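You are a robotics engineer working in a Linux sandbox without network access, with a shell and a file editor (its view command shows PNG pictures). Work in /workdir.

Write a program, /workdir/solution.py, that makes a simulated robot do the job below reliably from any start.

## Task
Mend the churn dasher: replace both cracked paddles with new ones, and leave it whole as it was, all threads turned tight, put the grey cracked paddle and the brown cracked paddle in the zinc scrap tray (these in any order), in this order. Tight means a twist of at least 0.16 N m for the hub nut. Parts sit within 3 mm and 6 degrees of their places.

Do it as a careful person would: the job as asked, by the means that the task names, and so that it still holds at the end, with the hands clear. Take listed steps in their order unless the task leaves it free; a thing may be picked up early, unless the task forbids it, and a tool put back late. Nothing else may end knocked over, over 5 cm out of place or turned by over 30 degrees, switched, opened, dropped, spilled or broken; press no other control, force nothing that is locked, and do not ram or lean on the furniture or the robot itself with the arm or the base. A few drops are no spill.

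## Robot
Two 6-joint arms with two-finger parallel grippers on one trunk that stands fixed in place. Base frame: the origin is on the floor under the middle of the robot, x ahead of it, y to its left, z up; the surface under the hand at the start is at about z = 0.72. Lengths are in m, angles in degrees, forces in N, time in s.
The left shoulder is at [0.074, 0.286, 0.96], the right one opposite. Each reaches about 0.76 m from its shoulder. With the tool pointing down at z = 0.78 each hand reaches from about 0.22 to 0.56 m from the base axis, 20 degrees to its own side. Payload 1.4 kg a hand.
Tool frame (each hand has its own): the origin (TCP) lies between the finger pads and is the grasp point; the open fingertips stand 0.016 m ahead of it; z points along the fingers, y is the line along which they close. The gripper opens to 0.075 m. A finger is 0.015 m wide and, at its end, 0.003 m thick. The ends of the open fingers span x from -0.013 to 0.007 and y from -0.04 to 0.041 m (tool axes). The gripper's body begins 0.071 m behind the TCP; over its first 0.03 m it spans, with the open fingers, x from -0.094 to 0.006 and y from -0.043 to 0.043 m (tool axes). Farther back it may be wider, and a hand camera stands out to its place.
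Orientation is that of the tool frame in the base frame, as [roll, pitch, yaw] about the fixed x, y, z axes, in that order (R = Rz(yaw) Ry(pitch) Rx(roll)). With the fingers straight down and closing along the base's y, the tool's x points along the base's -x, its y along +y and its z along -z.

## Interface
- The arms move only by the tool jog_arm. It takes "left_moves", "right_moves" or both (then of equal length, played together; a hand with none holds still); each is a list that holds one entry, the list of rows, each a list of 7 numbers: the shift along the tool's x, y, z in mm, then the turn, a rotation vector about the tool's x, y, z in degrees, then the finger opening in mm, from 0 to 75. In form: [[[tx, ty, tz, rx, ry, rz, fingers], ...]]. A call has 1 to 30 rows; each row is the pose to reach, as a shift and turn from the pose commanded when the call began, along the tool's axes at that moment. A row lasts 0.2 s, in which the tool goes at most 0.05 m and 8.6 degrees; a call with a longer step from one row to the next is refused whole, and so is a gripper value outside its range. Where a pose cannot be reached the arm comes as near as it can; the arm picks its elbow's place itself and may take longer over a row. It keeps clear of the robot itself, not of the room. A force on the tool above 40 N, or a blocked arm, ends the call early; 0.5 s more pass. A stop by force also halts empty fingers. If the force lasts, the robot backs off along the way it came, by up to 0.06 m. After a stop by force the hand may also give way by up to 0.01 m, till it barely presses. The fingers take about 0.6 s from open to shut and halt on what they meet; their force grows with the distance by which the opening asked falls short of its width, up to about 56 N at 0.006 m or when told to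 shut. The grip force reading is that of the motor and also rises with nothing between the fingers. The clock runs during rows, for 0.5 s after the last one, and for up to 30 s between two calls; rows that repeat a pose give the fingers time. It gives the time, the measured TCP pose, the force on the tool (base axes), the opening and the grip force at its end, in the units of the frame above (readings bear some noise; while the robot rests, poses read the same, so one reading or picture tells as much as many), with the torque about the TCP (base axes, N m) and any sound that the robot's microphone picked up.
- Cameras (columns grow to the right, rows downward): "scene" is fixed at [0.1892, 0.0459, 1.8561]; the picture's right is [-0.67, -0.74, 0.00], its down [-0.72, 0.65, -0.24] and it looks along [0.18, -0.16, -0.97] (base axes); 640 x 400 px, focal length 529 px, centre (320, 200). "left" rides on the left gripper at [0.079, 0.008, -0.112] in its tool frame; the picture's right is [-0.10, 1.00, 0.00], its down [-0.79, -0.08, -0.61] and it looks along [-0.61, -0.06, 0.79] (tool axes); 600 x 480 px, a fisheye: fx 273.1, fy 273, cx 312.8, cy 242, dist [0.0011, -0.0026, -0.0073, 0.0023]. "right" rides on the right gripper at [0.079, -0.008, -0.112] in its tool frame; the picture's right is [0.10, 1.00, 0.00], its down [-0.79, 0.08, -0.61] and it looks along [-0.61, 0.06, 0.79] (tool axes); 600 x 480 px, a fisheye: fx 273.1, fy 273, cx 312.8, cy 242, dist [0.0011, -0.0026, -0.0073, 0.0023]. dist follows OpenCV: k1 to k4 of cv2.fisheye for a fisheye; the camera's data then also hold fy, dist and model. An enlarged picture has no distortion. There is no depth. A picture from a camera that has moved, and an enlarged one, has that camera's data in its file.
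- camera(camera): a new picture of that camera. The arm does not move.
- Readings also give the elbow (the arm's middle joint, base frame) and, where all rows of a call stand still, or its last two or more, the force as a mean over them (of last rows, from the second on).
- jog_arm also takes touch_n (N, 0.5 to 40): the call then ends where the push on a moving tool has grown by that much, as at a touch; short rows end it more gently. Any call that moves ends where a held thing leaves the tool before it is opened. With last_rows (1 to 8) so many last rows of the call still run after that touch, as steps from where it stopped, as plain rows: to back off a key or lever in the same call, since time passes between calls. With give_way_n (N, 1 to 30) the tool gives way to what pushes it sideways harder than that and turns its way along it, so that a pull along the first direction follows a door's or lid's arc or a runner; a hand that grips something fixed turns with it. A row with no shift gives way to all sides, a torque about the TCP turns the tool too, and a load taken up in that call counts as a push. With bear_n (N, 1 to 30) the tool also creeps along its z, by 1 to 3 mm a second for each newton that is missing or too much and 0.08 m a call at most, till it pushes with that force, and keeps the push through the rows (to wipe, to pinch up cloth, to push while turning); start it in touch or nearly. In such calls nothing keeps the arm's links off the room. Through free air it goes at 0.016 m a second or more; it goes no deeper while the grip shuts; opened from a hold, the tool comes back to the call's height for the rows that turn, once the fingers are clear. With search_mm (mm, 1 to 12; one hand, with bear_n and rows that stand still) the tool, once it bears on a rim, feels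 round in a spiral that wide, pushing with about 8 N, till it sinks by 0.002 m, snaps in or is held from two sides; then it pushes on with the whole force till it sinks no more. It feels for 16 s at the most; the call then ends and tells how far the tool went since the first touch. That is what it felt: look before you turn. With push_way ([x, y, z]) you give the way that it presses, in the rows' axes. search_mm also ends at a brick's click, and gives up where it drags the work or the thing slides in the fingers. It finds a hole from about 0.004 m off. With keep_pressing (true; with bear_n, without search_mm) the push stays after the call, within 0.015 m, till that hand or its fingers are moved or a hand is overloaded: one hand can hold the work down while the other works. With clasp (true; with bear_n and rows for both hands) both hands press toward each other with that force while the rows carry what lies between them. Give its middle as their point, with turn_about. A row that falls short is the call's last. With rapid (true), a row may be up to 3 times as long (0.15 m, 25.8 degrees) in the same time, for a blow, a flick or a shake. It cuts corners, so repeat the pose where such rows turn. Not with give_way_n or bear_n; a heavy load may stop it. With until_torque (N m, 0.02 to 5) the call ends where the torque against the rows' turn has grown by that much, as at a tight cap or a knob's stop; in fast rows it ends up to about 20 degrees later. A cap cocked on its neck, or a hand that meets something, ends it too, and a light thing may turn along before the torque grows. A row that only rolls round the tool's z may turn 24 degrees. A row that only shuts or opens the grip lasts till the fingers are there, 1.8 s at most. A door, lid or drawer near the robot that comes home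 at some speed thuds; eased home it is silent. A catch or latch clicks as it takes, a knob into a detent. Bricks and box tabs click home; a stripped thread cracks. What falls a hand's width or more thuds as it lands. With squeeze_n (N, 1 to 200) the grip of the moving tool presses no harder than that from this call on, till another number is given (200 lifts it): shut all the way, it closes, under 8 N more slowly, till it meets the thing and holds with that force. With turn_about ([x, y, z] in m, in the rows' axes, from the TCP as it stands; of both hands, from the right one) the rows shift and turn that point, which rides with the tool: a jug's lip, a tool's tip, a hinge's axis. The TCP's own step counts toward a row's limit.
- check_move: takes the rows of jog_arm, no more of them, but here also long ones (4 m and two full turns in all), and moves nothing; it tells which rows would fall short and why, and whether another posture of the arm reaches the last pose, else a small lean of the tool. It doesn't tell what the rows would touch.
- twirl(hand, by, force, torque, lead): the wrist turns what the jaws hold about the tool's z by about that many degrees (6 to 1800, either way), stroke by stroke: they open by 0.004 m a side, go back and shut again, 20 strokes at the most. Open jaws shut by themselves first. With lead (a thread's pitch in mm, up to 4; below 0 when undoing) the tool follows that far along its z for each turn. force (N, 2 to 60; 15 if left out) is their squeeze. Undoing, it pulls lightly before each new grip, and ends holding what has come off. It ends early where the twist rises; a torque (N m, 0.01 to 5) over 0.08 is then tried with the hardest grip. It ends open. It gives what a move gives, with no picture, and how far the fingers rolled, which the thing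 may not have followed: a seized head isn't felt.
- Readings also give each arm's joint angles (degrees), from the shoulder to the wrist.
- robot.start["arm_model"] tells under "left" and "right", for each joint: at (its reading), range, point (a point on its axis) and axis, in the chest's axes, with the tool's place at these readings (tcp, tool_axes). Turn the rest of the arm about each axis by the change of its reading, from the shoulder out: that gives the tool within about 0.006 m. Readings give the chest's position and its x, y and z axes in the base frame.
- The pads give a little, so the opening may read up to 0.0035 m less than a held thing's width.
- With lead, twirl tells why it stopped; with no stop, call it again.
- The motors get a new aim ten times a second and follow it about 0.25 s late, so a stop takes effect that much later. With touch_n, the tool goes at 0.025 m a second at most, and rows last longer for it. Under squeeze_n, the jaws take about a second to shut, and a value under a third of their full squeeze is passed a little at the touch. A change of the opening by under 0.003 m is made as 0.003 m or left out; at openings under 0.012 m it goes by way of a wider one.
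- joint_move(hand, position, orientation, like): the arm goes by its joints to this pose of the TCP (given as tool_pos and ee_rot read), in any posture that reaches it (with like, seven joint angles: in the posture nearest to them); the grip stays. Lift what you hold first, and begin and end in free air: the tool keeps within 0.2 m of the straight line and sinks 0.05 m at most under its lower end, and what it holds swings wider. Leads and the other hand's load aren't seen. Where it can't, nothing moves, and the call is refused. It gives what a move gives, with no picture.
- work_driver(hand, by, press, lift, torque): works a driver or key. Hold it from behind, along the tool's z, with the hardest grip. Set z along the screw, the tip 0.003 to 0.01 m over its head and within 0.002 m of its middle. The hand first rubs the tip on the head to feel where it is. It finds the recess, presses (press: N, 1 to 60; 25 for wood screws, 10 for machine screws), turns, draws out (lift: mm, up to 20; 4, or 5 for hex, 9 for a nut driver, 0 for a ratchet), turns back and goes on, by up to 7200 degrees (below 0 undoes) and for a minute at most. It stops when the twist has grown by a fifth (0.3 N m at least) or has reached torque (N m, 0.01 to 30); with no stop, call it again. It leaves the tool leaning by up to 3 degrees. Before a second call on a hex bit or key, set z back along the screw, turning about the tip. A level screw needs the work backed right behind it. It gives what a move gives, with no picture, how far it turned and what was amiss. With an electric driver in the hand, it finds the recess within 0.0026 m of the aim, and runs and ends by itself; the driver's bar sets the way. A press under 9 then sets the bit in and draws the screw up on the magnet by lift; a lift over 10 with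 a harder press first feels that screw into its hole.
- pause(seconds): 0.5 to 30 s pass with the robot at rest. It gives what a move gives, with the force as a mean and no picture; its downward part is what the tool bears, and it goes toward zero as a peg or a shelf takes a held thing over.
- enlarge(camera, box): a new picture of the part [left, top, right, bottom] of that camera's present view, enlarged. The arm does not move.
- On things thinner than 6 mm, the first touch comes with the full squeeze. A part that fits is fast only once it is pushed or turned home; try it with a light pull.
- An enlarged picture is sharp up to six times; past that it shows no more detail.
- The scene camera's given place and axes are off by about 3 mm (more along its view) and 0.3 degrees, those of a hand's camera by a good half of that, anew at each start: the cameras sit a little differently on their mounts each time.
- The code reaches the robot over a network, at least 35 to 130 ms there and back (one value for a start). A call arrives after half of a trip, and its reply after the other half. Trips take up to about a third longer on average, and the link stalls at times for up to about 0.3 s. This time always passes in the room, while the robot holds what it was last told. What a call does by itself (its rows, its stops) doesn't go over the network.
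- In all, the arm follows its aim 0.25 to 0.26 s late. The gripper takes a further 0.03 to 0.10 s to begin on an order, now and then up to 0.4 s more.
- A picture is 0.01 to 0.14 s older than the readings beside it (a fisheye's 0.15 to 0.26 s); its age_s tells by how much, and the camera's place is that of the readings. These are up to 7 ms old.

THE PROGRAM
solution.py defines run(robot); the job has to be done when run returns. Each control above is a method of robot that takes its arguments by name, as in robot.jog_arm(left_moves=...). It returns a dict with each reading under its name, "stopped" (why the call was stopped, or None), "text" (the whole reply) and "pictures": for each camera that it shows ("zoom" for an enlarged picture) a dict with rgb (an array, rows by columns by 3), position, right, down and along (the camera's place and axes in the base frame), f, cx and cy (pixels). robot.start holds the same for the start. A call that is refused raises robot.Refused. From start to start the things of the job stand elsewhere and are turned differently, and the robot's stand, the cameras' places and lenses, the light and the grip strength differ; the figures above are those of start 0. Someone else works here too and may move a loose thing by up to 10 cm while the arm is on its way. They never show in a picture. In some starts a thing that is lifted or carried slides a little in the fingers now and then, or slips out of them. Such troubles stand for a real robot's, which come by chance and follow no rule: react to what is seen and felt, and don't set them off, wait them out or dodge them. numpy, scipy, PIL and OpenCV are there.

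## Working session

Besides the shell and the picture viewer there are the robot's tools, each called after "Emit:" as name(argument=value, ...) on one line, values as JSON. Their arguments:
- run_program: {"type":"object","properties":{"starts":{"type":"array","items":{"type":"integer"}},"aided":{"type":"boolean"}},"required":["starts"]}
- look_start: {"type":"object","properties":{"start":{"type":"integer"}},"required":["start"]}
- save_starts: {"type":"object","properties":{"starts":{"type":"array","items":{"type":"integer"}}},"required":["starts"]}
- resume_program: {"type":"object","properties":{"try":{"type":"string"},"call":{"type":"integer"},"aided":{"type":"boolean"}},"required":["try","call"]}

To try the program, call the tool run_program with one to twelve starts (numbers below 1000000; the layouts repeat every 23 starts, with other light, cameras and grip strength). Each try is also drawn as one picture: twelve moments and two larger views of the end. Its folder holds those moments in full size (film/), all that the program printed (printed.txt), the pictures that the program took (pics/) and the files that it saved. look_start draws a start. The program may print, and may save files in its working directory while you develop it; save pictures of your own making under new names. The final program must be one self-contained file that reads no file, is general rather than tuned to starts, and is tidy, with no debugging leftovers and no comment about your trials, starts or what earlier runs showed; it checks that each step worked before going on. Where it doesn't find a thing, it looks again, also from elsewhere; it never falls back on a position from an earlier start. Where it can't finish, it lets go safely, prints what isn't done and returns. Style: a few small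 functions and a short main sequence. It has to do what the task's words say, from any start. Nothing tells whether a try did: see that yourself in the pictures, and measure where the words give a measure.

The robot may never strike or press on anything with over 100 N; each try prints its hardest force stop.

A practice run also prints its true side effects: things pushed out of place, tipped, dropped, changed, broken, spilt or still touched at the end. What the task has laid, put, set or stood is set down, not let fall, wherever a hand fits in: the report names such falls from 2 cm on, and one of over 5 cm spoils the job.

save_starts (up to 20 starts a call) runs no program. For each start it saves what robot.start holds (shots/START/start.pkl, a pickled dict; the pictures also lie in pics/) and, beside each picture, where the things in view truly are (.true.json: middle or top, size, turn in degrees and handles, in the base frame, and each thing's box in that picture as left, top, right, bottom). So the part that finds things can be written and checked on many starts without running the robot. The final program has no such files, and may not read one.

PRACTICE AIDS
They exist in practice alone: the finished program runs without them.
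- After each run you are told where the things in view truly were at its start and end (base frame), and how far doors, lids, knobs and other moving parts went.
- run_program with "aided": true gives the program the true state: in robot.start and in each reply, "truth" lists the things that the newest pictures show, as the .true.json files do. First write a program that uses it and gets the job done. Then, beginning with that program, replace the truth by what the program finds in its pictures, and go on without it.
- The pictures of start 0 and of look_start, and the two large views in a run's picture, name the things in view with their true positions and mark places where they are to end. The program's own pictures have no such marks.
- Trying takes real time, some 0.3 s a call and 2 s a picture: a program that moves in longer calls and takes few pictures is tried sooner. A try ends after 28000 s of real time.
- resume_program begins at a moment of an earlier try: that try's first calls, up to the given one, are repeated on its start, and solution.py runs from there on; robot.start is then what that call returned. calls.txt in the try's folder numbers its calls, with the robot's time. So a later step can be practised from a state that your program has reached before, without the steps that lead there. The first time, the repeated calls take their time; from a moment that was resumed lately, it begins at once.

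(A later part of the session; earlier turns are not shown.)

```bash
cd /workdir/dev; ls; wc -l p*.py; cat build.sh; cat p1_geo.py
```

```text
ba.py
build.sh
cal.pkl
ck.py
dbg.py
dev.txt
e1.py
e2.py
e3.py
e4.py
e5.py
e6.py
e7.py
e8.py
ed.py
ed6.py
ed7.py
embed.py
items.pkl
items2.pkl
kin.py
ld.py
ld2.py
lg.sh
lib0.py
m1.txt
m2.txt
mock.py
mont.py
o1.txt
o2.txt
old
p1_geo.py
p2_vis.py
p3_arm.py
p4_job.py
p5_do.py
probe.py
rec.py
rp.py
rpall.sh
seq.pkl
sub.py
t1.py
t10.py
t11.py
t12.py
t13.py
t14.py
t15.py
t16.py
t17.py
t18.py
t19.py
t2.py
t20.py
t21.py
t22.py
t23.py
t24.py
t25.py
t26.py
t27.py
t28.py
t29.py
t3.py
t30.py
t31.py
t32.py
t33.py
t34.py
t35.py
t36.py
t37.py
t38.py
t4.py
t40.py
t41.py
t42.py
t43.py
t44.py
t45.py
t46.py
t47.py
t48.py
t49.py
t5.py
t50.py
t51.py
t52.py
t53.py
t54.py
t55.py
t56.py
t57.py
t58.py
t59.py
t6.py
t60.py
t7.py
t8.py
t9.py
vis0.py
x0.py
x1.py
  253 p1_geo.py
  186 p2_vis.py
  261 p3_arm.py
  230 p4_job.py
  441 p5_do.py
   26 probe.py
 1397 total
#!/bin/sh
cd /workdir/dev; cat p1_geo.py p2_vis.py p3_arm.py p4_job.py p5_do.py "$@" > ../solution.py; python3 -m py_compile ../solution.py && echo built
"""Mends the churn dasher, then lays the cracked paddles in the scrap tray.

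Things are found by fitting their edges to the pictures, and each look through a
hand's camera also refines that arm's calibration. A part that no single grasp can
take to its goal is set down on the table on the way and grasped anew.
Lengths are in m, angles in degrees, and a pose is a 4 x 4 matrix.
"""
from collections import namedtuple
from itertools import product

import cv2
import numpy as np
from numpy.linalg import inv, norm, solve
from scipy.spatial import ConvexHull
from scipy.spatial.transform import Rotation

TABLE = 0.72
HUB_TOP, STUD_TOP = 0.1343, 0.150
NUT_HEIGHT, NUT_FLANGE, NUT_PITCH, THREAD = 0.024, 0.0065, 0.00125, 0.008
UP = np.array([0.0, 0.0, 1.0])


class Trouble(Exception):
    """A step did not work."""


# ---------------------------------------------------------------- poses

def shift(x=0.0, y=0.0, z=0.0):
    point = np.stack(np.broadcast_arrays(x, y, z), -1)
    pose = np.zeros(point.shape[:-1] + (4, 4)) + np.eye(4)
    pose[..., :3, 3] = point
    return pose


def turn(axis, degrees):
    i, j = {"x": (1, 2), "y": (2, 0), "z": (0, 1)}[axis]
    cos, sin = np.cos(np.radians(degrees)), np.sin(np.radians(degrees))
    pose = np.zeros(np.shape(degrees) + (4, 4)) + np.eye(4)
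    pose[..., i, i], pose[..., i, j], pose[..., j, i], pose[..., j, j] = cos, -sin, sin, cos
    return pose


def to_pose(vector):
    """The pose for a shift and a rotation vector (radians)."""
    pose = np.eye(4)
    pose[:3, :3], pose[:3, 3] = cv2.Rodrigues(np.array(vector[3:], float))[0], vector[:3]
    return pose


def to_vector(pose):
    return np.concatenate([pose[..., :3, 3], Rotation.from_matrix(pose[..., :3, :3]).as_rotvec()], -1)


def moved(pose, points):
    return points @ np.swapaxes(pose[..., :3, :3], -1, -2) + pose[..., None, :3, 3]


def apart(a, b):
    """The distance and the angle between two poses."""
    gap = inv(a) @ b
    cos = (np.trace(gap, axis1=-2, axis2=-1) - 2) / 2
    return norm(gap[..., :3, 3], axis=-1), np.degrees(np.arccos(cos.clip(-1, 1)))


def alike(a, b, distance, angle):
    gaps = apart(a, b)
    return (gaps[0] < distance) & (gaps[1] < angle)


def spread(shifts, degrees):
    """A pose's covariance from its deviations along and about each axis."""
    return np.diag(np.r_[np.ones(3) * shifts, np.ones(3) * np.radians(degrees)] ** 2)


def adjoint(pose):
    """Takes a small motion given in the frame `pose` to the parent frame."""
    axes = pose[:3, :3]
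    return np.block([[axes, np.cross(pose[:3, 3], axes.T).T], [np.zeros((3, 3)), axes]])


def seen_from(frame, covariance):
    return adjoint(frame) @ covariance @ adjoint(frame).T


def grid(xs, ys, yaws, stances=(np.eye(4),)):
    """Each stance at each place and heading."""
    x, y, yaw = np.meshgrid(xs, ys, yaws)
    return ((shift(x, y) @ turn("z", yaw)).reshape(-1, 1, 4, 4) @ stances).reshape(-1, 4, 4)


def hand_pose(point, yaw, lean):
    """Fingers down, camera toward `yaw`, the wrist leaning to the camera's side."""
    return shift(*point) @ turn("z", yaw) @ turn("x", 180) @ turn("y", -lean)


# ---------------------------------------------------------------- shapes

# marks: rows of a point on an edge, the edge's direction and its two faces' normals
# smooth: marks that show only on the outline; solids: convex bodies that hide marks
Shape = namedtuple("Shape", "marks smooth solids")


def solid(corners):
    planes = np.unique(ConvexHull(corners).equations.round(6), axis=0)
    return Shape(np.zeros((0, 4, 3)), np.zeros(0, bool), [planes])


def block(outline, bottom, top):
    return solid([(x, y, z) for x, y in outline[::1 + len(outline) // 20] for z in (bottom, top)])


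def edges(outline, bottom, top, which="top bottom sides", round_=False, pace=0.004):
    """Marks along the edges of an upright prism."""
    outline = np.c_[outline, np.zeros(len(outline))]
    sides = np.roll(outline, -1, 0) - outline
    normals = np.cross(sides, UP) / norm(sides, axis=1)[:, None]
    marks, smooth = [], []
    for k, (corner, side, normal) in enumerate(zip(outline, sides, normals)):
        lines = {"top": (corner + top * UP, side, UP),
                 "bottom": (corner + bottom * UP, side, -UP),
                 "sides": (corner + bottom * UP, (top - bottom) * UP, normals[k - 1])}
        for name in which.split():
            start, line, other = lines[name]
            count = max(1, round(norm(line) / min(pace, pace if round_ else norm(line) / 5)))
            marks += [(start + line * (i + 1) / (count + 1), line / norm(line), normal, other)
                      for i in range(count)]
            smooth += [round_ and name == "sides"] * count
    return Shape(np.array(marks), np.array(smooth), [])


def prism(outline, bottom, top, *args, **options):
    return join(edges(outline, bottom, top, *args, **options), block(outline, bottom, top))


def ring(radius, count=12):
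    """The edge of a hole in a face that looks up."""
    points = np.c_[circle(1, count), np.zeros(count)]
    marks = [(radius * point, np.cross(UP, point), UP, UP) for point in points]
    return Shape(np.array(marks), np.zeros(count, bool), [])


def circle(radius, count):
    angles = np.arange(count) * 2 * np.pi / count
    return radius * np.c_[np.cos(angles), np.sin(angles)]


def strip(x0, x1, width):
    return [(x0, -width / 2), (x1, -width / 2), (x1, width / 2), (x0, width / 2)]


def mirrored(half):
    return [(x, -y) for x, y in half] + half[::-1]


def rounded(length, width, radius):
    centres = np.array(strip(radius - length / 2, length / 2 - radius, width - 2 * radius))
    arc = circle(radius, 12)
    return [centres[k] + arc[(6 + 3 * k + i) % 12] for k in range(4) for i in range(4)]


def put(pose, shape):
    marks = shape.marks @ pose[:3, :3].T
    marks[:, 0] += pose[:3, 3]
    return Shape(marks, shape.smooth, [planes @ inv(pose) for planes in shape.solids])


def join(*shapes):
    return Shape(np.concatenate([shape.marks for shape in shapes]),
                 np.concatenate([shape.smooth for shape in shapes]),
                 [planes for shape in shapes for planes in shape.solids])


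def blank(shape):
    """The shape as something that only hides other things."""
    return Shape(shape.marks[:0], shape.smooth[:0], shape.solids)


# ---------------------------------------------------------------- the things of the job

# boxes: poses and half sizes of what a hand must keep clear of
# stances: how it rests on the table; twins: turns that leave it looking the same
Kind = namedtuple("Kind", "shape boxes stances twins grasps", defaults=[()])
Grasp = namedtuple("Grasp", "pose opening width cost")

TONGUE = [(-0.0312, 0.0058), (-0.0267, 0.0058), (-0.0267, 0.003), (-0.0161, 0.003)]
BLADE = strip(-0.0161, 0.0325, 0.009)
SLOT = [(0.026, 0.005), (0.0202, 0.005), (0.0202, 0.0082), (0.012, 0.0082)]
BODY = [np.linalg.matrix_power([[0, -1], [1, 0]], k) @ corner
        for k in range(4) for corner in [(0.026, -0.026)] + mirrored(SLOT)]


def nut_grasp(lean):
    return hand_pose((0, 0, 0.021), 0, lean) @ shift(z=-0.007)


# A paddle's frame is at its middle, with its T-shaped tongue toward -x.
# It stands on an end, lies on a face or, after a fall, may rest on a long edge.
PADDLE = Kind(
    join(edges(mirrored(TONGUE + [(-0.0161, 0.0045), (0.0325, 0.0045)]), -0.045, 0.045, "top bottom"),
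         *[edges(mirrored([end]), -0.045, 0.045, "top bottom", pace=0.0009) for end in (TONGUE[0], BLADE[2])],
         prism(strip(-0.0325, -0.026, 0.015), -0.035, 0.035, "sides"),
         prism(BLADE, -0.045, 0.045, "sides"),
         block(strip(-0.0312, -0.0267, 0.0116), -0.045, 0.045),
         block(strip(-0.0267, -0.0161, 0.006), -0.045, 0.045),
         *[put(shift(0.0095, -side * 0.0045, z) @ turn("x", side * 90), ring(0.0078))
           for side in (-1, 1) for z in (-0.025, 0, 0.025)]),
    [(shift(), (0.0325, 0.0075, 0.045))],
    np.array([shift(z=0.045), *(shift(z=0.006) @ turn("x", [90, -90]) @ turn("z", [-3, 3])),
              *(shift(z=0.032) @ turn("y", [90, -90]))]),
    turn("x", [0, 180]),
    [Grasp(hand_pose((0.004, 0, 0.031), yaw, lean), 36, 0.009, min(abs(lean - 20) / 80, 0.8))
     for yaw in (0, 180) for lean in (-68, -45, 0, 10, 20, 30, 40, 68)]
    + [Grasp(hand_pose((0, -0.006 * np.sign(yaw * lean), 0.02), yaw, lean) @ shift(z=-0.016),
             75, 0.065, 0.3) for yaw in (-90, 90) for lean in (-90, -72, -62, -50, 62, 72, 90)])
NUT = Kind(
    join(prism(circle(0.027, 48), 0, NUT_FLANGE, round_=True),
         prism(circle(0.0157, 30), NUT_FLANGE, NUT_HEIGHT, round_=True),
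         put(shift(z=NUT_HEIGHT), ring(0.0041)), put(turn("x", 180), ring(0.0041))),
    [(shift(z=NUT_HEIGHT / 2), (0.026, 0.026, NUT_HEIGHT / 2))],
    shift(z=[0]), turn("z", np.arange(0, 360, 15)),
    [Grasp(nut_grasp(lean), 60, 0.031, abs(lean - 18) / 40) for lean in (8, 18, 26)])
HUB = Kind(
    join(prism(rounded(0.109, 0.109, 0.004), 0, 0.018, round_=True, pace=0.008),
         prism(circle(0.0363, 40), 0.038, 0.044, "top", round_=True),
         prism(circle(0.004, 10), HUB_TOP, STUD_TOP, "sides", round_=True, pace=0.002),
         put(turn("z", 45), join(edges(BODY, 0, HUB_TOP, "top", round_=True, pace=0.002),
                                 prism(strip(-0.026, 0.026, 0.052), 0.044, HUB_TOP, "bottom sides")))),
    [(shift(z=0.01), (0.055, 0.055, 0.01)), (shift(z=0.075), (0.004, 0.004, 0.075)),
     (turn("z", 45) @ shift(z=HUB_TOP / 2), (0.026, 0.026, HUB_TOP / 2))],
    shift(z=[0]), turn("z", [0, 90, 180, 270]))
REST = Kind(
    join(prism(strip(-0.0416, 0.0416, 0.128), 0, 0.011),
         *[put(shift(y=y + side), prism(strip(-0.0115, 0.0355, 0.0085), 0.011, 0.033, "top sides"))
           for y in (-0.03, 0.03) for side in (-0.0094, 0.0094)]),
    [(shift(z=0.006), (0.042, 0.065, 0.006)), (shift(0.012, 0, 0.017), (0.024, 0.044, 0.017))],
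    shift(z=[0]), shift(z=[0]))
TRAY = Kind(
    join(edges(rounded(0.2, 0.15, 0.014), 0, 0.03, "top", round_=True, pace=0.006),
         edges(rounded(0.19, 0.14, 0.012), 0, 0.03, "bottom", round_=True, pace=0.006),
         block(rounded(0.186, 0.136, 0.012), 0, 0.004),
         *[put(wall, block(strip(-0.001, 0.001, length), 0, 0.029))
           for wall, length in [(shift(x), 0.13) for x in (-0.097, 0.097)]
           + [(shift(y=y) @ turn("z", 90), 0.18) for y in (-0.072, 0.072)]]),
    [(shift(z=0.002), (0.1, 0.075, 0.002))]
    + [(shift(x, 0, 0.015), (0.003, 0.075, 0.015)) for x in (-0.097, 0.097)]
    + [(shift(0, y, 0.015), (0.1, 0.003, 0.015)) for y in (-0.072, 0.072)],
    shift(z=[0]), turn("z", [0, 180]))

HUB_SLOTS = turn("z", [45, 135, 225, 315]) @ shift(0.0453, 0, 0.089)
REST_SLOTS = shift(-0.0005, [-0.03, 0.03], 0.0565)
NUT_SEAT = shift(z=HUB_TOP)
TRAY_FLOOR = shift(z=0.004)
```

```bash
cd /workdir/dev; cat p2_vis.py
```

```text
# ---------------------------------------------------------------- pictures

Fit = namedtuple("Fit", "pose score covariance surprise")


def picture_pose(picture):
    pose = shift(*picture["position"])
    axes = np.c_[picture["right"], picture["down"], picture["along"]]
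    pose[:3, :3] = Rotation.from_matrix(axes).as_matrix()
    return pose


def enlarged(robot, camera, pixels):
    """An enlarged picture of the part of a camera's view that holds these pixels."""
    lens = robot.start["pictures"][camera]
    size, centre = lens["rgb"].shape[1::-1], (lens["cx"], lens["cy"])
    middle, half = (pixels.min(0) + pixels.max(0)) / 2, np.ptp(pixels, axis=0).max() / 2 + 12
    low = np.clip(middle - half, 0, np.subtract(size, 60))
    corners = np.array([low, np.clip(middle + half, low + 60, size)]) - centre
    if camera != "scene":  # a fisheye's rim would make the picture coarse
        corners *= min(1, lens["f"] / norm(abs(corners).max(0)))
    return robot.enlarge(camera=camera, box=[int(v) for v in (centre + corners).flat])["pictures"]["zoom"]


def in_sight(points, solids, eye):
    """Which of the points none of the solids hides from `eye`."""
    planes = np.concatenate(solids)
    firsts = np.cumsum([0] + [len(s) for s in solids[:-1]])
    near = points @ planes[:, :3].T + planes[:, 3] + 2e-4
    fall = near - (planes[:, :3] @ eye + planes[:, 3] + 2e-4)
    crossing = near / np.where(np.abs(fall) < 1e-12, -1e-12, fall)
    enters = np.maximum.reduceat(np.where(fall > 1e-12, crossing, 0), firsts, axis=1)
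    leaves = np.minimum.reduceat(np.where(fall > 1e-12, 1, crossing), firsts, axis=1)
    return (enters.clip(0) >= leaves.clip(None, 1)).all(1)


def best(fits):
    return max(fits, key=lambda fit: fit.score - 0.004 * fit.surprise)


class View:
    """A picture without distortion, its camera's pose and what hides things in it."""

    def __init__(self, picture, pose, cover):
        self.rgb, self.pose, self.cover = picture["rgb"], pose, cover
        self.focal, self.centre = picture["f"], np.array([picture["cx"], picture["cy"]]) - 0.5
        self.size = np.array(self.rgb.shape[1::-1])
        self.image = cv2.GaussianBlur(np.log(self.rgb.astype(np.float32) + 12), (0, 0), 0.8)
        self.maps = {}
        self.wary = False  # for a lost thing: most of it has to show, and marks that crowd count once

    def pixels(self, points):
        return points[:, :2] / points[:, 2:].clip(0.01) * self.focal + self.centre

    def colours(self, poses):
        """The picture's colours, on a log scale, at the origins of these poses."""
        pixels = self.pixels((inv(self.pose) @ poses)[..., :3, 3].reshape(-1, 3))
        x, y = pixels.round().astype(int).clip(0, self.size - 1).T
        return self.image[y, x].reshape(*poses.shape[:-2], 3)

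    def marks(self, shape, pose):
        """The marks of a shape that show, and how many are needed for a full score."""
        eye = (inv(pose) @ self.pose)[:3, 3]
        facing = np.einsum("nkd,nd->nk", shape.marks[:, 2:], eye - shape.marks[:, 0]) > 0
        marks = shape.marks[np.where(shape.smooth, facing[:, 0] != facing[:, 1], facing.any(1))]
        marks = marks[in_sight(marks[:, 0], shape.solids, eye)]
        if self.wary:
            points = moved(inv(self.pose) @ pose, marks[:, 0])
            cells = (points[:, :2] / points[:, 2:] * points[:, 2].mean() / 0.004).round()
            marks = marks[np.unique(cells @ (1, 1000), return_index=True)[1]]
        shown = in_sight(moved(pose, marks[:, 0]), self.cover.solids, self.pose[:3, 3])
        return marks[shown], (0.8 if self.wary else 0.35) * len(marks)

    def project(self, marks, pose, border=4):
        """The marks in the camera's frame, their pixels and the edges' normals there."""
        seen = inv(self.pose) @ pose
        points = moved(seen, marks[:, 0])
        pixels = self.pixels(points)
        along = self.pixels(points + 1e-3 * marks[:, 1] @ seen[:3, :3].T) - pixels
        length = norm(along, axis=1) + 1e-9
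        keep = ((pixels > border) & (pixels < self.size - 1 - border)).all(1)
        keep &= (points[:, 2] > 0.02) & (length * points[:, 2] > 2.5e-4 * self.focal)
        return points[keep], pixels[keep], (along[:, ::-1] * (1, -1) / length[:, None])[keep]

    def edges(self, pixels, normals, reach):
        """How far along each normal the picture's edge lies, and how clear it is."""
        step = max(1.0, reach / 3)
        count = int(3 * reach / step) + 4
        across = np.arange(-count, count + 1) * step
        along = normals[:, ::-1] * (1, -1)
        grid = (pixels[:, None, None] + normals[:, None, None] * across[:, None, None]
                + along[:, None, None] * np.arange(-3, 4)[:, None]).astype(np.float32)
        colours = cv2.remap(self.image, grid.reshape(len(pixels), -1, 2), None, cv2.INTER_LINEAR,
                            borderMode=cv2.BORDER_REPLICATE).reshape(*grid.shape[:3], 3).mean(2)
        change = norm(colours[:, 2:] - colours[:, :-2], axis=2)
        before, here, after = change[:, :-2], change[:, 1:-1], change[:, 2:]
        peak = (here >= before) & (here > after)
        bend = np.where(peak, before - 2 * here + after, -1)
        offsets = across[2:-2] + step * 0.5 * (before - after) / bend
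        grain = 0.04 + 1.5 * np.percentile(change, 30, axis=1)[:, None]
        weights = peak * here ** 2 / (here ** 2 + grain ** 2) * np.exp(-0.5 * (offsets / reach) ** 2)
        total = weights.sum(1)
        return (weights * offsets).sum(1) / (total + 1e-9), total / (total + 0.3), weights.max(1)

    def fit(self, shape, pose, expected, prior):
        """Draws the shape's pose onto the picture's edges; `prior` is its covariance about the expected one."""
        start, stiffness = inv(expected), inv(prior)
        for k, reach in enumerate((10, 7, 5, 4, 3, 2, 2, 1.5, 1.2, 1, 1)):
            if k % 4 == 0:
                marks, needed = self.marks(shape, pose)
            points, pixels, normals = self.project(marks, pose)
            if len(points) < 20:
                return Fit(pose, 0.0, prior, 0.0)
            offsets, weights, clear = self.edges(pixels, normals, reach)
            slope = np.c_[normals, -(normals * points[:, :2]).sum(1) / points[:, 2]]
            slope *= self.focal / points[:, 2:]
            jacobian = np.c_[slope, np.cross(points, slope)] @ adjoint(inv(self.pose) @ pose)
            weighted = jacobian.T * weights / (5 * reach ** 2)
            information = weighted @ jacobian + stiffness
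            pull = weighted @ offsets - stiffness @ to_vector(start @ pose)
            pose = pose @ to_pose(solve(information, pull))
        gap = to_vector(start @ pose)
        return Fit(pose, clear.sum() / (10 + max(len(clear), needed)), inv(information), gap @ stiffness @ gap)

    def edge_maps(self, cell):
        """Coarse maps of edge strength for twelve directions."""
        if cell not in self.maps:
            smooth = cv2.GaussianBlur(self.image, (0, 0), 0.45 * cell)
            dx, dy = cv2.Scharr(smooth, -1, 1, 0) / 16, cv2.Scharr(smooth, -1, 0, 1) / 16
            xx, yy, xy = (dx * dx).sum(2), (dy * dy).sum(2), (dx * dy).sum(2)
            strength = np.sqrt(np.hypot(xx - yy, 2 * xy))
            strength /= strength + 0.03 + cv2.blur(strength, (8 * cell, 8 * cell))
            angle = np.arctan2(2 * xy, xx - yy)
            maps = [cv2.GaussianBlur(strength * np.cos(angle - k * np.pi / 6).clip(0) ** 2,
                                     (0, 0), 0.6 * cell)[::cell, ::cell] for k in range(12)]
            self.maps[cell] = np.pad(maps - np.mean(maps, 0), ((0, 0), (60, 60), (60, 60)))
        return self.maps[cell]

    def slide(self, shape, pose, reach, cell):
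        """Slides a thing over the table, within reach, to where its outline matches best."""
        marks, needed = self.marks(shape, pose)
        points, pixels, normals = self.project(marks, pose, -10 * cell)
        if len(points) < 20:
            return -1.0, pose
        middle, maps = points.mean(0), self.edge_maps(cell)
        span = min(48, int(reach * self.focal / middle[2] / cell) + 1)
        windows = np.lib.stride_tricks.sliding_window_view(maps, (2 * span + 1,) * 2, (1, 2))
        way = np.round(np.arctan2(normals[:, 1], normals[:, 0]) * 12 / np.pi).astype(int) % 12
        left, top = (np.round(pixels / cell).astype(int) + 60 - span).T
        match = windows[way, top, left].sum(0) / (10 + max(len(points), needed))
        peak = np.unravel_index(match.argmax(), match.shape)
        offset = (np.array(peak[::-1]) - span) * cell * middle[2] / self.focal
        old, new = np.array([middle, middle + (*offset, 0)]) @ self.pose[:3, :3].T
        return match[peak], shift(*new * (old[2] * new[2] + 1e-3) / (new[2] ** 2 + 1e-3) - old) @ pose

    def search(self, shape, poses, reach, keep):
        """The likeliest poses of a thing, each at the height of one of these and near it."""
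        step = 1 if self.wary else 1 + len(shape.marks) // 400
        shape = Shape(shape.marks[::step], shape.smooth[::step], shape.solids)
        distance = norm(poses[:, :3, 3].mean(0) - self.pose[:3, 3])
        cell = int(np.clip(0.0025 * self.focal / distance, 2, 6))
        for count in (4 * keep, keep):
            found, poses = [self.slide(shape, pose, reach, cell) for pose in poses], []
            near = min(reach / 4, 0.006)
            for _, pose in sorted(found, key=lambda entry: -entry[0]):
                if len(poses) < count and not any(alike(pose, other, near, 1200 * near) for other in poses):
                    poses.append(pose)
            reach = min(reach, 0.025)
        return poses

    def ranges(self, pose):
        """Small shifts of a thing along the line of sight, where a fit is least sure."""
        return shift(*np.outer(pose[:3, 3] - self.pose[:3, 3], (0, -0.02, 0.02, -0.045, 0.045)))

    def fits(self, shape, starts, prior):
        """A fit from each start, the first being the expected pose, and from the best of them at other ranges."""
        fits = [self.fit(shape, start, starts[0], prior) for start in starts]
        others = self.ranges(starts[0])[1:] @ best(fits).pose
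        return fits + [self.fit(shape, start, starts[0], prior) for start in others]

    def locate(self, shape, poses, prior, reach):
        """The best fit of a thing that lies within reach of one of these poses."""
        starts = self.search(shape, (self.ranges(poses[0])[:, None] @ poses).reshape(-1, 4, 4), reach, 6)
        return best(self.fits(shape, [poses[0], *starts], prior))
```

```bash
cd /workdir/dev; cat p4_job.py
```

```text
# ---------------------------------------------------------------- the bench

LIKELY, SURE = 0.33, 0.45  # scores of a fit


class Thing:
    """Something of a kind. Its place is relative to its base: another thing, a hand or None."""

    def __init__(self, name, kind, place=None, base=None):
        self.name, self.kind, self.place, self.base = name, kind, place, base
        self.anchor, self.grasp, self.lost = None, None, place is None

    @property
    def pose(self):
        return self.base.pose @ self.place if self.base else self.place

    def attach(self, base, pose):
        self.base, self.place, self.lost = base, inv(base.pose) @ pose if base else pose, False

    def balls(self, pose=np.eye(4), scale=1):
        """Points on its first box, as balls without a radius."""
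        middle, half = self.kind.boxes[0]
        steps = np.linspace(-scale, scale, 5)
        points = np.array(list(product(steps, (-scale, scale), steps))) * half
        return np.c_[moved(pose @ middle, points), np.zeros(len(points))]


def heading(pose):
    return np.degrees(np.arctan2(pose[1, 0], pose[0, 0]))


def level(kind, pose):
    """The nearest pose in which a thing of this kind rests on the table."""
    stance = kind.stances[np.argmax(kind.stances[:, 2, :3] @ pose[2, :3])]
    return shift(*pose[:2, 3], TABLE) @ turn("z", heading(pose @ inv(stance))) @ stance


def upright(pose, shifts, degrees):
    """The covariance of a pose that is unsure by this much along and about the base's axes."""
    return seen_from(inv(pose) @ shift(*pose[:3, 3]), spread(shifts, degrees))


def extent(shape, pose, reach):
    """Points that span a shape and the table around it."""
    around = grid((-reach, reach), (-reach, reach), 0) @ pose
    return moved(around, shape.marks[::5, 0]).reshape(-1, 3)


def clearance(poses, balls, obstacles, furniture=False):
    """How far these balls stay from the obstacles, and from the table and the robot's body, for each pose."""
    points = moved(poses, balls[:, :3]).astype(np.float32)
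    x, z = points[..., 0], points[..., 2]
    gaps = np.minimum(z - TABLE, (z - 0.92).clip(x - 0.173, x - 0.13)) if furniture else np.ones_like(x)
    for thing in obstacles:
        for pose, half in thing.kind.boxes:
            local = abs(moved(inv(thing.pose @ pose).astype(np.float32), points))
            outside = np.maximum(local[..., 0] - half[0], local[..., 1] - half[1])
            gaps = np.minimum(gaps, np.maximum(outside, local[..., 2] - half[2]))
    return (gaps - balls[:, 3]).min(-1)


def arm_clearance(arm, hands, balls, obstacles):
    forearms = arm.shoulder @ forearm_pose(arm.inverse(hands) + arm.offsets)
    return np.minimum(clearance(hands, balls, obstacles, True), clearance(forearms, FOREARM_BALLS, obstacles))


class Bench:
    """What stands on the table, and how to see it and to move among it."""

    def __init__(self, robot):
        self.robot, state, self.adrift = robot, dict(robot.start), set(SIDES)
        self.arms = [Arm(robot, side, state, self.adrift) for side in SIDES]
        self.hub, self.rest = Thing("dasher", HUB), Thing("paddle rest", REST)
        self.tray, self.nut = Thing("scrap tray", TRAY), Thing("hub nut", NUT, NUT_SEAT, self.hub)
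        self.fitted = [Thing("paddle", PADDLE, slot, self.hub) for slot in HUB_SLOTS]
        self.new = [Thing("new paddle", PADDLE, slot, self.rest) for slot in REST_SLOTS]
        self.things = [self.hub, self.tray, self.rest, self.nut, *self.fitted, *self.new]
        self.cracked, self.slots = [], []
        self.setbacks = []  # for each failed attempt, the poses of the hands

    def parts(self, base):
        return [thing for thing in self.things if thing.base is base and not thing.lost]

    def others(self, *skip):
        return [thing for thing in self.things if thing not in skip and thing.base not in skip
                and not thing.lost and not getattr(thing.base, "lost", False)]

    def shape(self, thing):
        """A thing together with its parts; what lies loose in the tray only hides it."""
        parts = [put(part.place, part.kind.shape) for part in self.parts(thing)]
        return join(thing.kind.shape, *(map(blank, parts) if thing is self.tray else parts))

    def cover(self, thing):
        return [put(other.pose, blank(other.kind.shape)) for other in self.others(thing)]

    def balls(self, arm, opening):
        return np.concatenate([hand_balls(opening)] + [part.balls(part.place) for part in self.parts(arm)])

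    def withdraw(self, arms):
        for arm in arms:
            if not alike(arm.pose, arm.home, 0.04, 20):
                self.swing(arm, arm.home)
            if arm.side in self.adrift:
                arm.go_home()

    def swing(self, arm, pose, opening=None):
        """Takes a hand to a pose on the lowest arc that keeps clear."""
        balls = self.balls(arm, max(opening or 0, 1000 * arm.reading("opening")))
        start, goal, parts = arm.joints, arm.inverse(pose), np.linspace(0, 1, 60)
        arch, across = 1 - (2 * parts - 1) ** 4, parts ** 2 * (3 - 2 * parts)
        tips, lifts = np.array(list(product(range(0, 45, 6), (0, 0.03, 0.06, 0.1)))).T
        tipped = start + np.outer(across, goal - start) - np.outer(tips, arch)[..., None] * np.eye(6)[1]
        poses = shift(z=np.outer(lifts, arch)) @ arm.forward(tipped)
        paths, gaps = arm.inverse(poses), arm_clearance(arm, poses, balls, self.others(arm))
        unfit = (arm.margin(poses[:, 3:-3]).min(1) < 4) | (abs(paths - tipped).max((1, 2)) > 40)
        risks = ((1 - gaps / 0.035).clip(0) ** 3 + 20 * (1 - gaps / 0.009).clip(0)).sum(1)
        if arm.sweep(paths[np.argmin(risks + tips / 40 + 5 * lifts + 1e6 * unfit)], opening):
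            raise Trouble(f"the {arm.side} arm met something")
        arm.learn(pose)

    def travel(self, arm, pose, opening=None):
        """Takes a hand to a pose, with the other arm out of the way."""
        if arm.margin(pose) < 0:
            raise Trouble(f"the {arm.side} arm cannot reach {pose[:3, 3].round(3)}")
        self.withdraw(other for other in self.arms if other is not arm or arm.side in self.adrift)
        self.swing(arm, pose, opening)

    def overlook(self, arm, point, side=0):
        """Brings a hand's camera over a point, turned by `side` from the arm's own direction."""
        side += 20 * np.sin(2.4 * len(self.setbacks))  # after a setback it looks from elsewhere
        for back, lean in product((0, 0.05, 0.1, 0.2), (15, 25, 35, 50, 0)):
            pose = hand_pose(point, arm.bearing(point) + side, lean) @ shift(z=-back)
            if arm.margin(pose) > 7 and arm_clearance(arm, pose, self.balls(arm, 75), self.others(arm)) > 0.025:
                return self.travel(arm, pose, None if arm.holds else 75)
        raise Trouble(f"the {arm.side} hand cannot get a view of {point.round(3)}")

    def look(self, arm, thing, reach=0.02):
        """Finds a thing near where it is thought to be and gives the view; else the thing is lost."""
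        shape, pose, middle = self.shape(thing), thing.pose, shift(*thing.pose[:3, 3])
        standing, doubt = thing in (self.hub, self.rest), [0] if arm.sights else [0, -4, 4, -8, 8]
        tilts = arm.pose @ turn("x", doubt)[:, None, None] @ turn("y", doubt)[:, None] @ inv(arm.pose)
        guesses = tilts @ middle @ turn("z", (0, -8, 8)) @ inv(middle) @ pose
        view = arm.view(extent(shape, pose, reach), self.cover(thing))
        prior = seen_from(inv(pose) @ arm.pose, spread(0.0015, 0.7) if arm.sights else spread(0.004, 3.5))
        prior += upright(pose, (reach / 2, reach / 2, 0.001), (0.5, 0.5, 5))
        fit = view.locate(shape, guesses.reshape(-1, 4, 4), prior, reach)
        if fit.score < (SURE if standing else LIKELY):
            thing.lost = True
            raise Trouble(f"the {thing.name} is not where it was")
        seen = inv(view.pose) @ fit.pose
        if standing:
            if thing.anchor is None or len(arm.sights) > 2 and not alike(pose, fit.pose, 0.01, 5):
                thing.anchor = level(thing.kind, fit.pose)
            arm.calibrate(thing.anchor, seen, fit.covariance)
        view.pose = arm.pose @ arm.mount
        if thing.base is not self.hub:
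            thing.attach(thing.base, view.pose @ seen)
        return view

    def gauge(self, arm, part, seat):
        """Measures how far a part stands above its seat on the hub."""
        shape, pose = part.kind.shape, self.hub.pose @ seat
        view = arm.view(np.r_[extent(shape, pose, 0), extent(shape, shift(z=0.02) @ pose, 0)], self.cover(part))
        prior = spread((0.0007, 0.0007, 0.015), 1)
        fit = best(view.fit(shape, start, pose, prior) for start in pose @ shift(z=np.arange(0, 0.02, 0.0027)))
        if fit.score < 0.25:
            part.lost = True
            raise Trouble(f"the {part.name} is not on the dasher")
        height = (inv(pose) @ fit.pose)[2, 3]
        part.base, part.place = self.hub, shift(z=max(height, 0)) @ seat
        return height

    def inspect(self, arm, part):
        """Measures how a held part lies between the fingers, where it may have slid down and swung."""
        view = arm.view(extent(part.kind.shape, part.pose, 0.005), [])
        shape, pose = part.kind.shape, part.pose
        prior = seen_from(inv(part.place), spread((0.004, 0.0015, 0.004), (1, 2, 1))) + upright(pose, 0.007 * UP, 0)
        swung = arm.pose @ turn("y", np.arange(-15, 16, 3)) @ part.place
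        slid = (shift(z=np.arange(-0.018, 0.007, 0.003))[:, None] @ swung).reshape(-1, 4, 4)
        starts = [*shift(z=(0, -0.003, -0.006, -0.009)) @ pose, arm.pose @ inv(part.grasp.pose)]
        fits = view.fits(shape, starts + view.search(shape, slid, 0.01, 10), prior)
        fit = best(fits) if best(fits).score > fits[0].score + 0.04 else fits[0]
        if fit.score > LIKELY:
            part.attach(arm, fit.pose)

    def from_above(self, points, cover):
        """An enlarged picture from the scene camera that shows these points."""
        lens = self.robot.start["pictures"]["scene"]
        rays = moved(inv(picture_pose(lens)), points)
        picture = enlarged(self.robot, "scene", rays[:, :2] / rays[:, 2:] * lens["f"] + (lens["cx"], lens["cy"]))
        return View(picture, picture_pose(picture), join(FINGER, *cover))

    def outlooks(self, thing):
        """Ever more ways to view the table, with the places in each where a lost thing may be."""
        last = (shift(0.45) if thing.place is None else thing.pose)[:2, 3].clip((0.28, -0.45), (0.56, 0.45))
        spots = sorted(product((0.32, 0.52), (-0.4, -0.2, 0, 0.2, 0.4)), key=lambda spot: norm(spot - last))
        for k, ((x, y), side) in enumerate([(last, 0), (last, 50), (last, -50)] + [(spot, 0) for spot in spots]):
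            if k == (1 if thing.kind.grasps else 0):
                self.withdraw(self.arms)
                yield self.from_above, np.arange(0.29, 0.75, 0.11), np.arange(-0.55, 0.6, 0.11)
            arm = self.arms[int(y > 0)]
            self.overlook(arm, np.array([x, y, TABLE + 0.2]), side)
            yield arm.view, *np.add.outer((x, y), np.linspace(-0.16, 0.16, 5))

    def find(self, thing):
        """Searches the table for a thing, and checks the likeliest places in enlarged pictures."""
        kind, shape = thing.kind, self.shape(thing)
        half = 180 / sum(kind.twins[:, 2, 2] > 0)
        yaws = np.arange(-half, half, 10) + (0 if thing.place is None else heading(thing.pose))

        def settle(view, places, reach, keep, *starts):
            view.wary = True
            fits = [view.fit(shape, start, start, upright(start, (0.01, 0.01, 0.003), (1.5, 1.5, 8)))
                    for start in [*starts, *view.search(shape, places, reach, keep)]]
            gaps = [clearance(fit.pose, thing.balls(scale=0.7), self.others(thing)) for fit in fits]
            return sorted((fit for fit, gap in zip(fits, gaps) if gap > -0.004), key=lambda fit: -fit.score)

        for camera, xs, ys in self.outlooks(thing):
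            places = shift(z=TABLE) @ grid(xs, ys, yaws, kind.stances)
            wide = camera(places[:, :3, 3], self.cover(thing))
            for guess in settle(wide, places, 0.55 * (xs[1] - xs[0]), 8)[:3]:
                close = camera(extent(shape, guess.pose, 0.02), self.cover(thing))
                turned = shift(z=TABLE) @ grid(*guess.pose[:2, 3], yaws, kind.stances)
                fits = settle(close, turned, 0.025, 4, guess.pose)
                if fits and fits[0].score > SURE:
                    thing.anchor = None
                    return thing.attach(None, level(kind, fits[0].pose))
        raise Trouble(f"the {thing.name} is nowhere to be seen")
```

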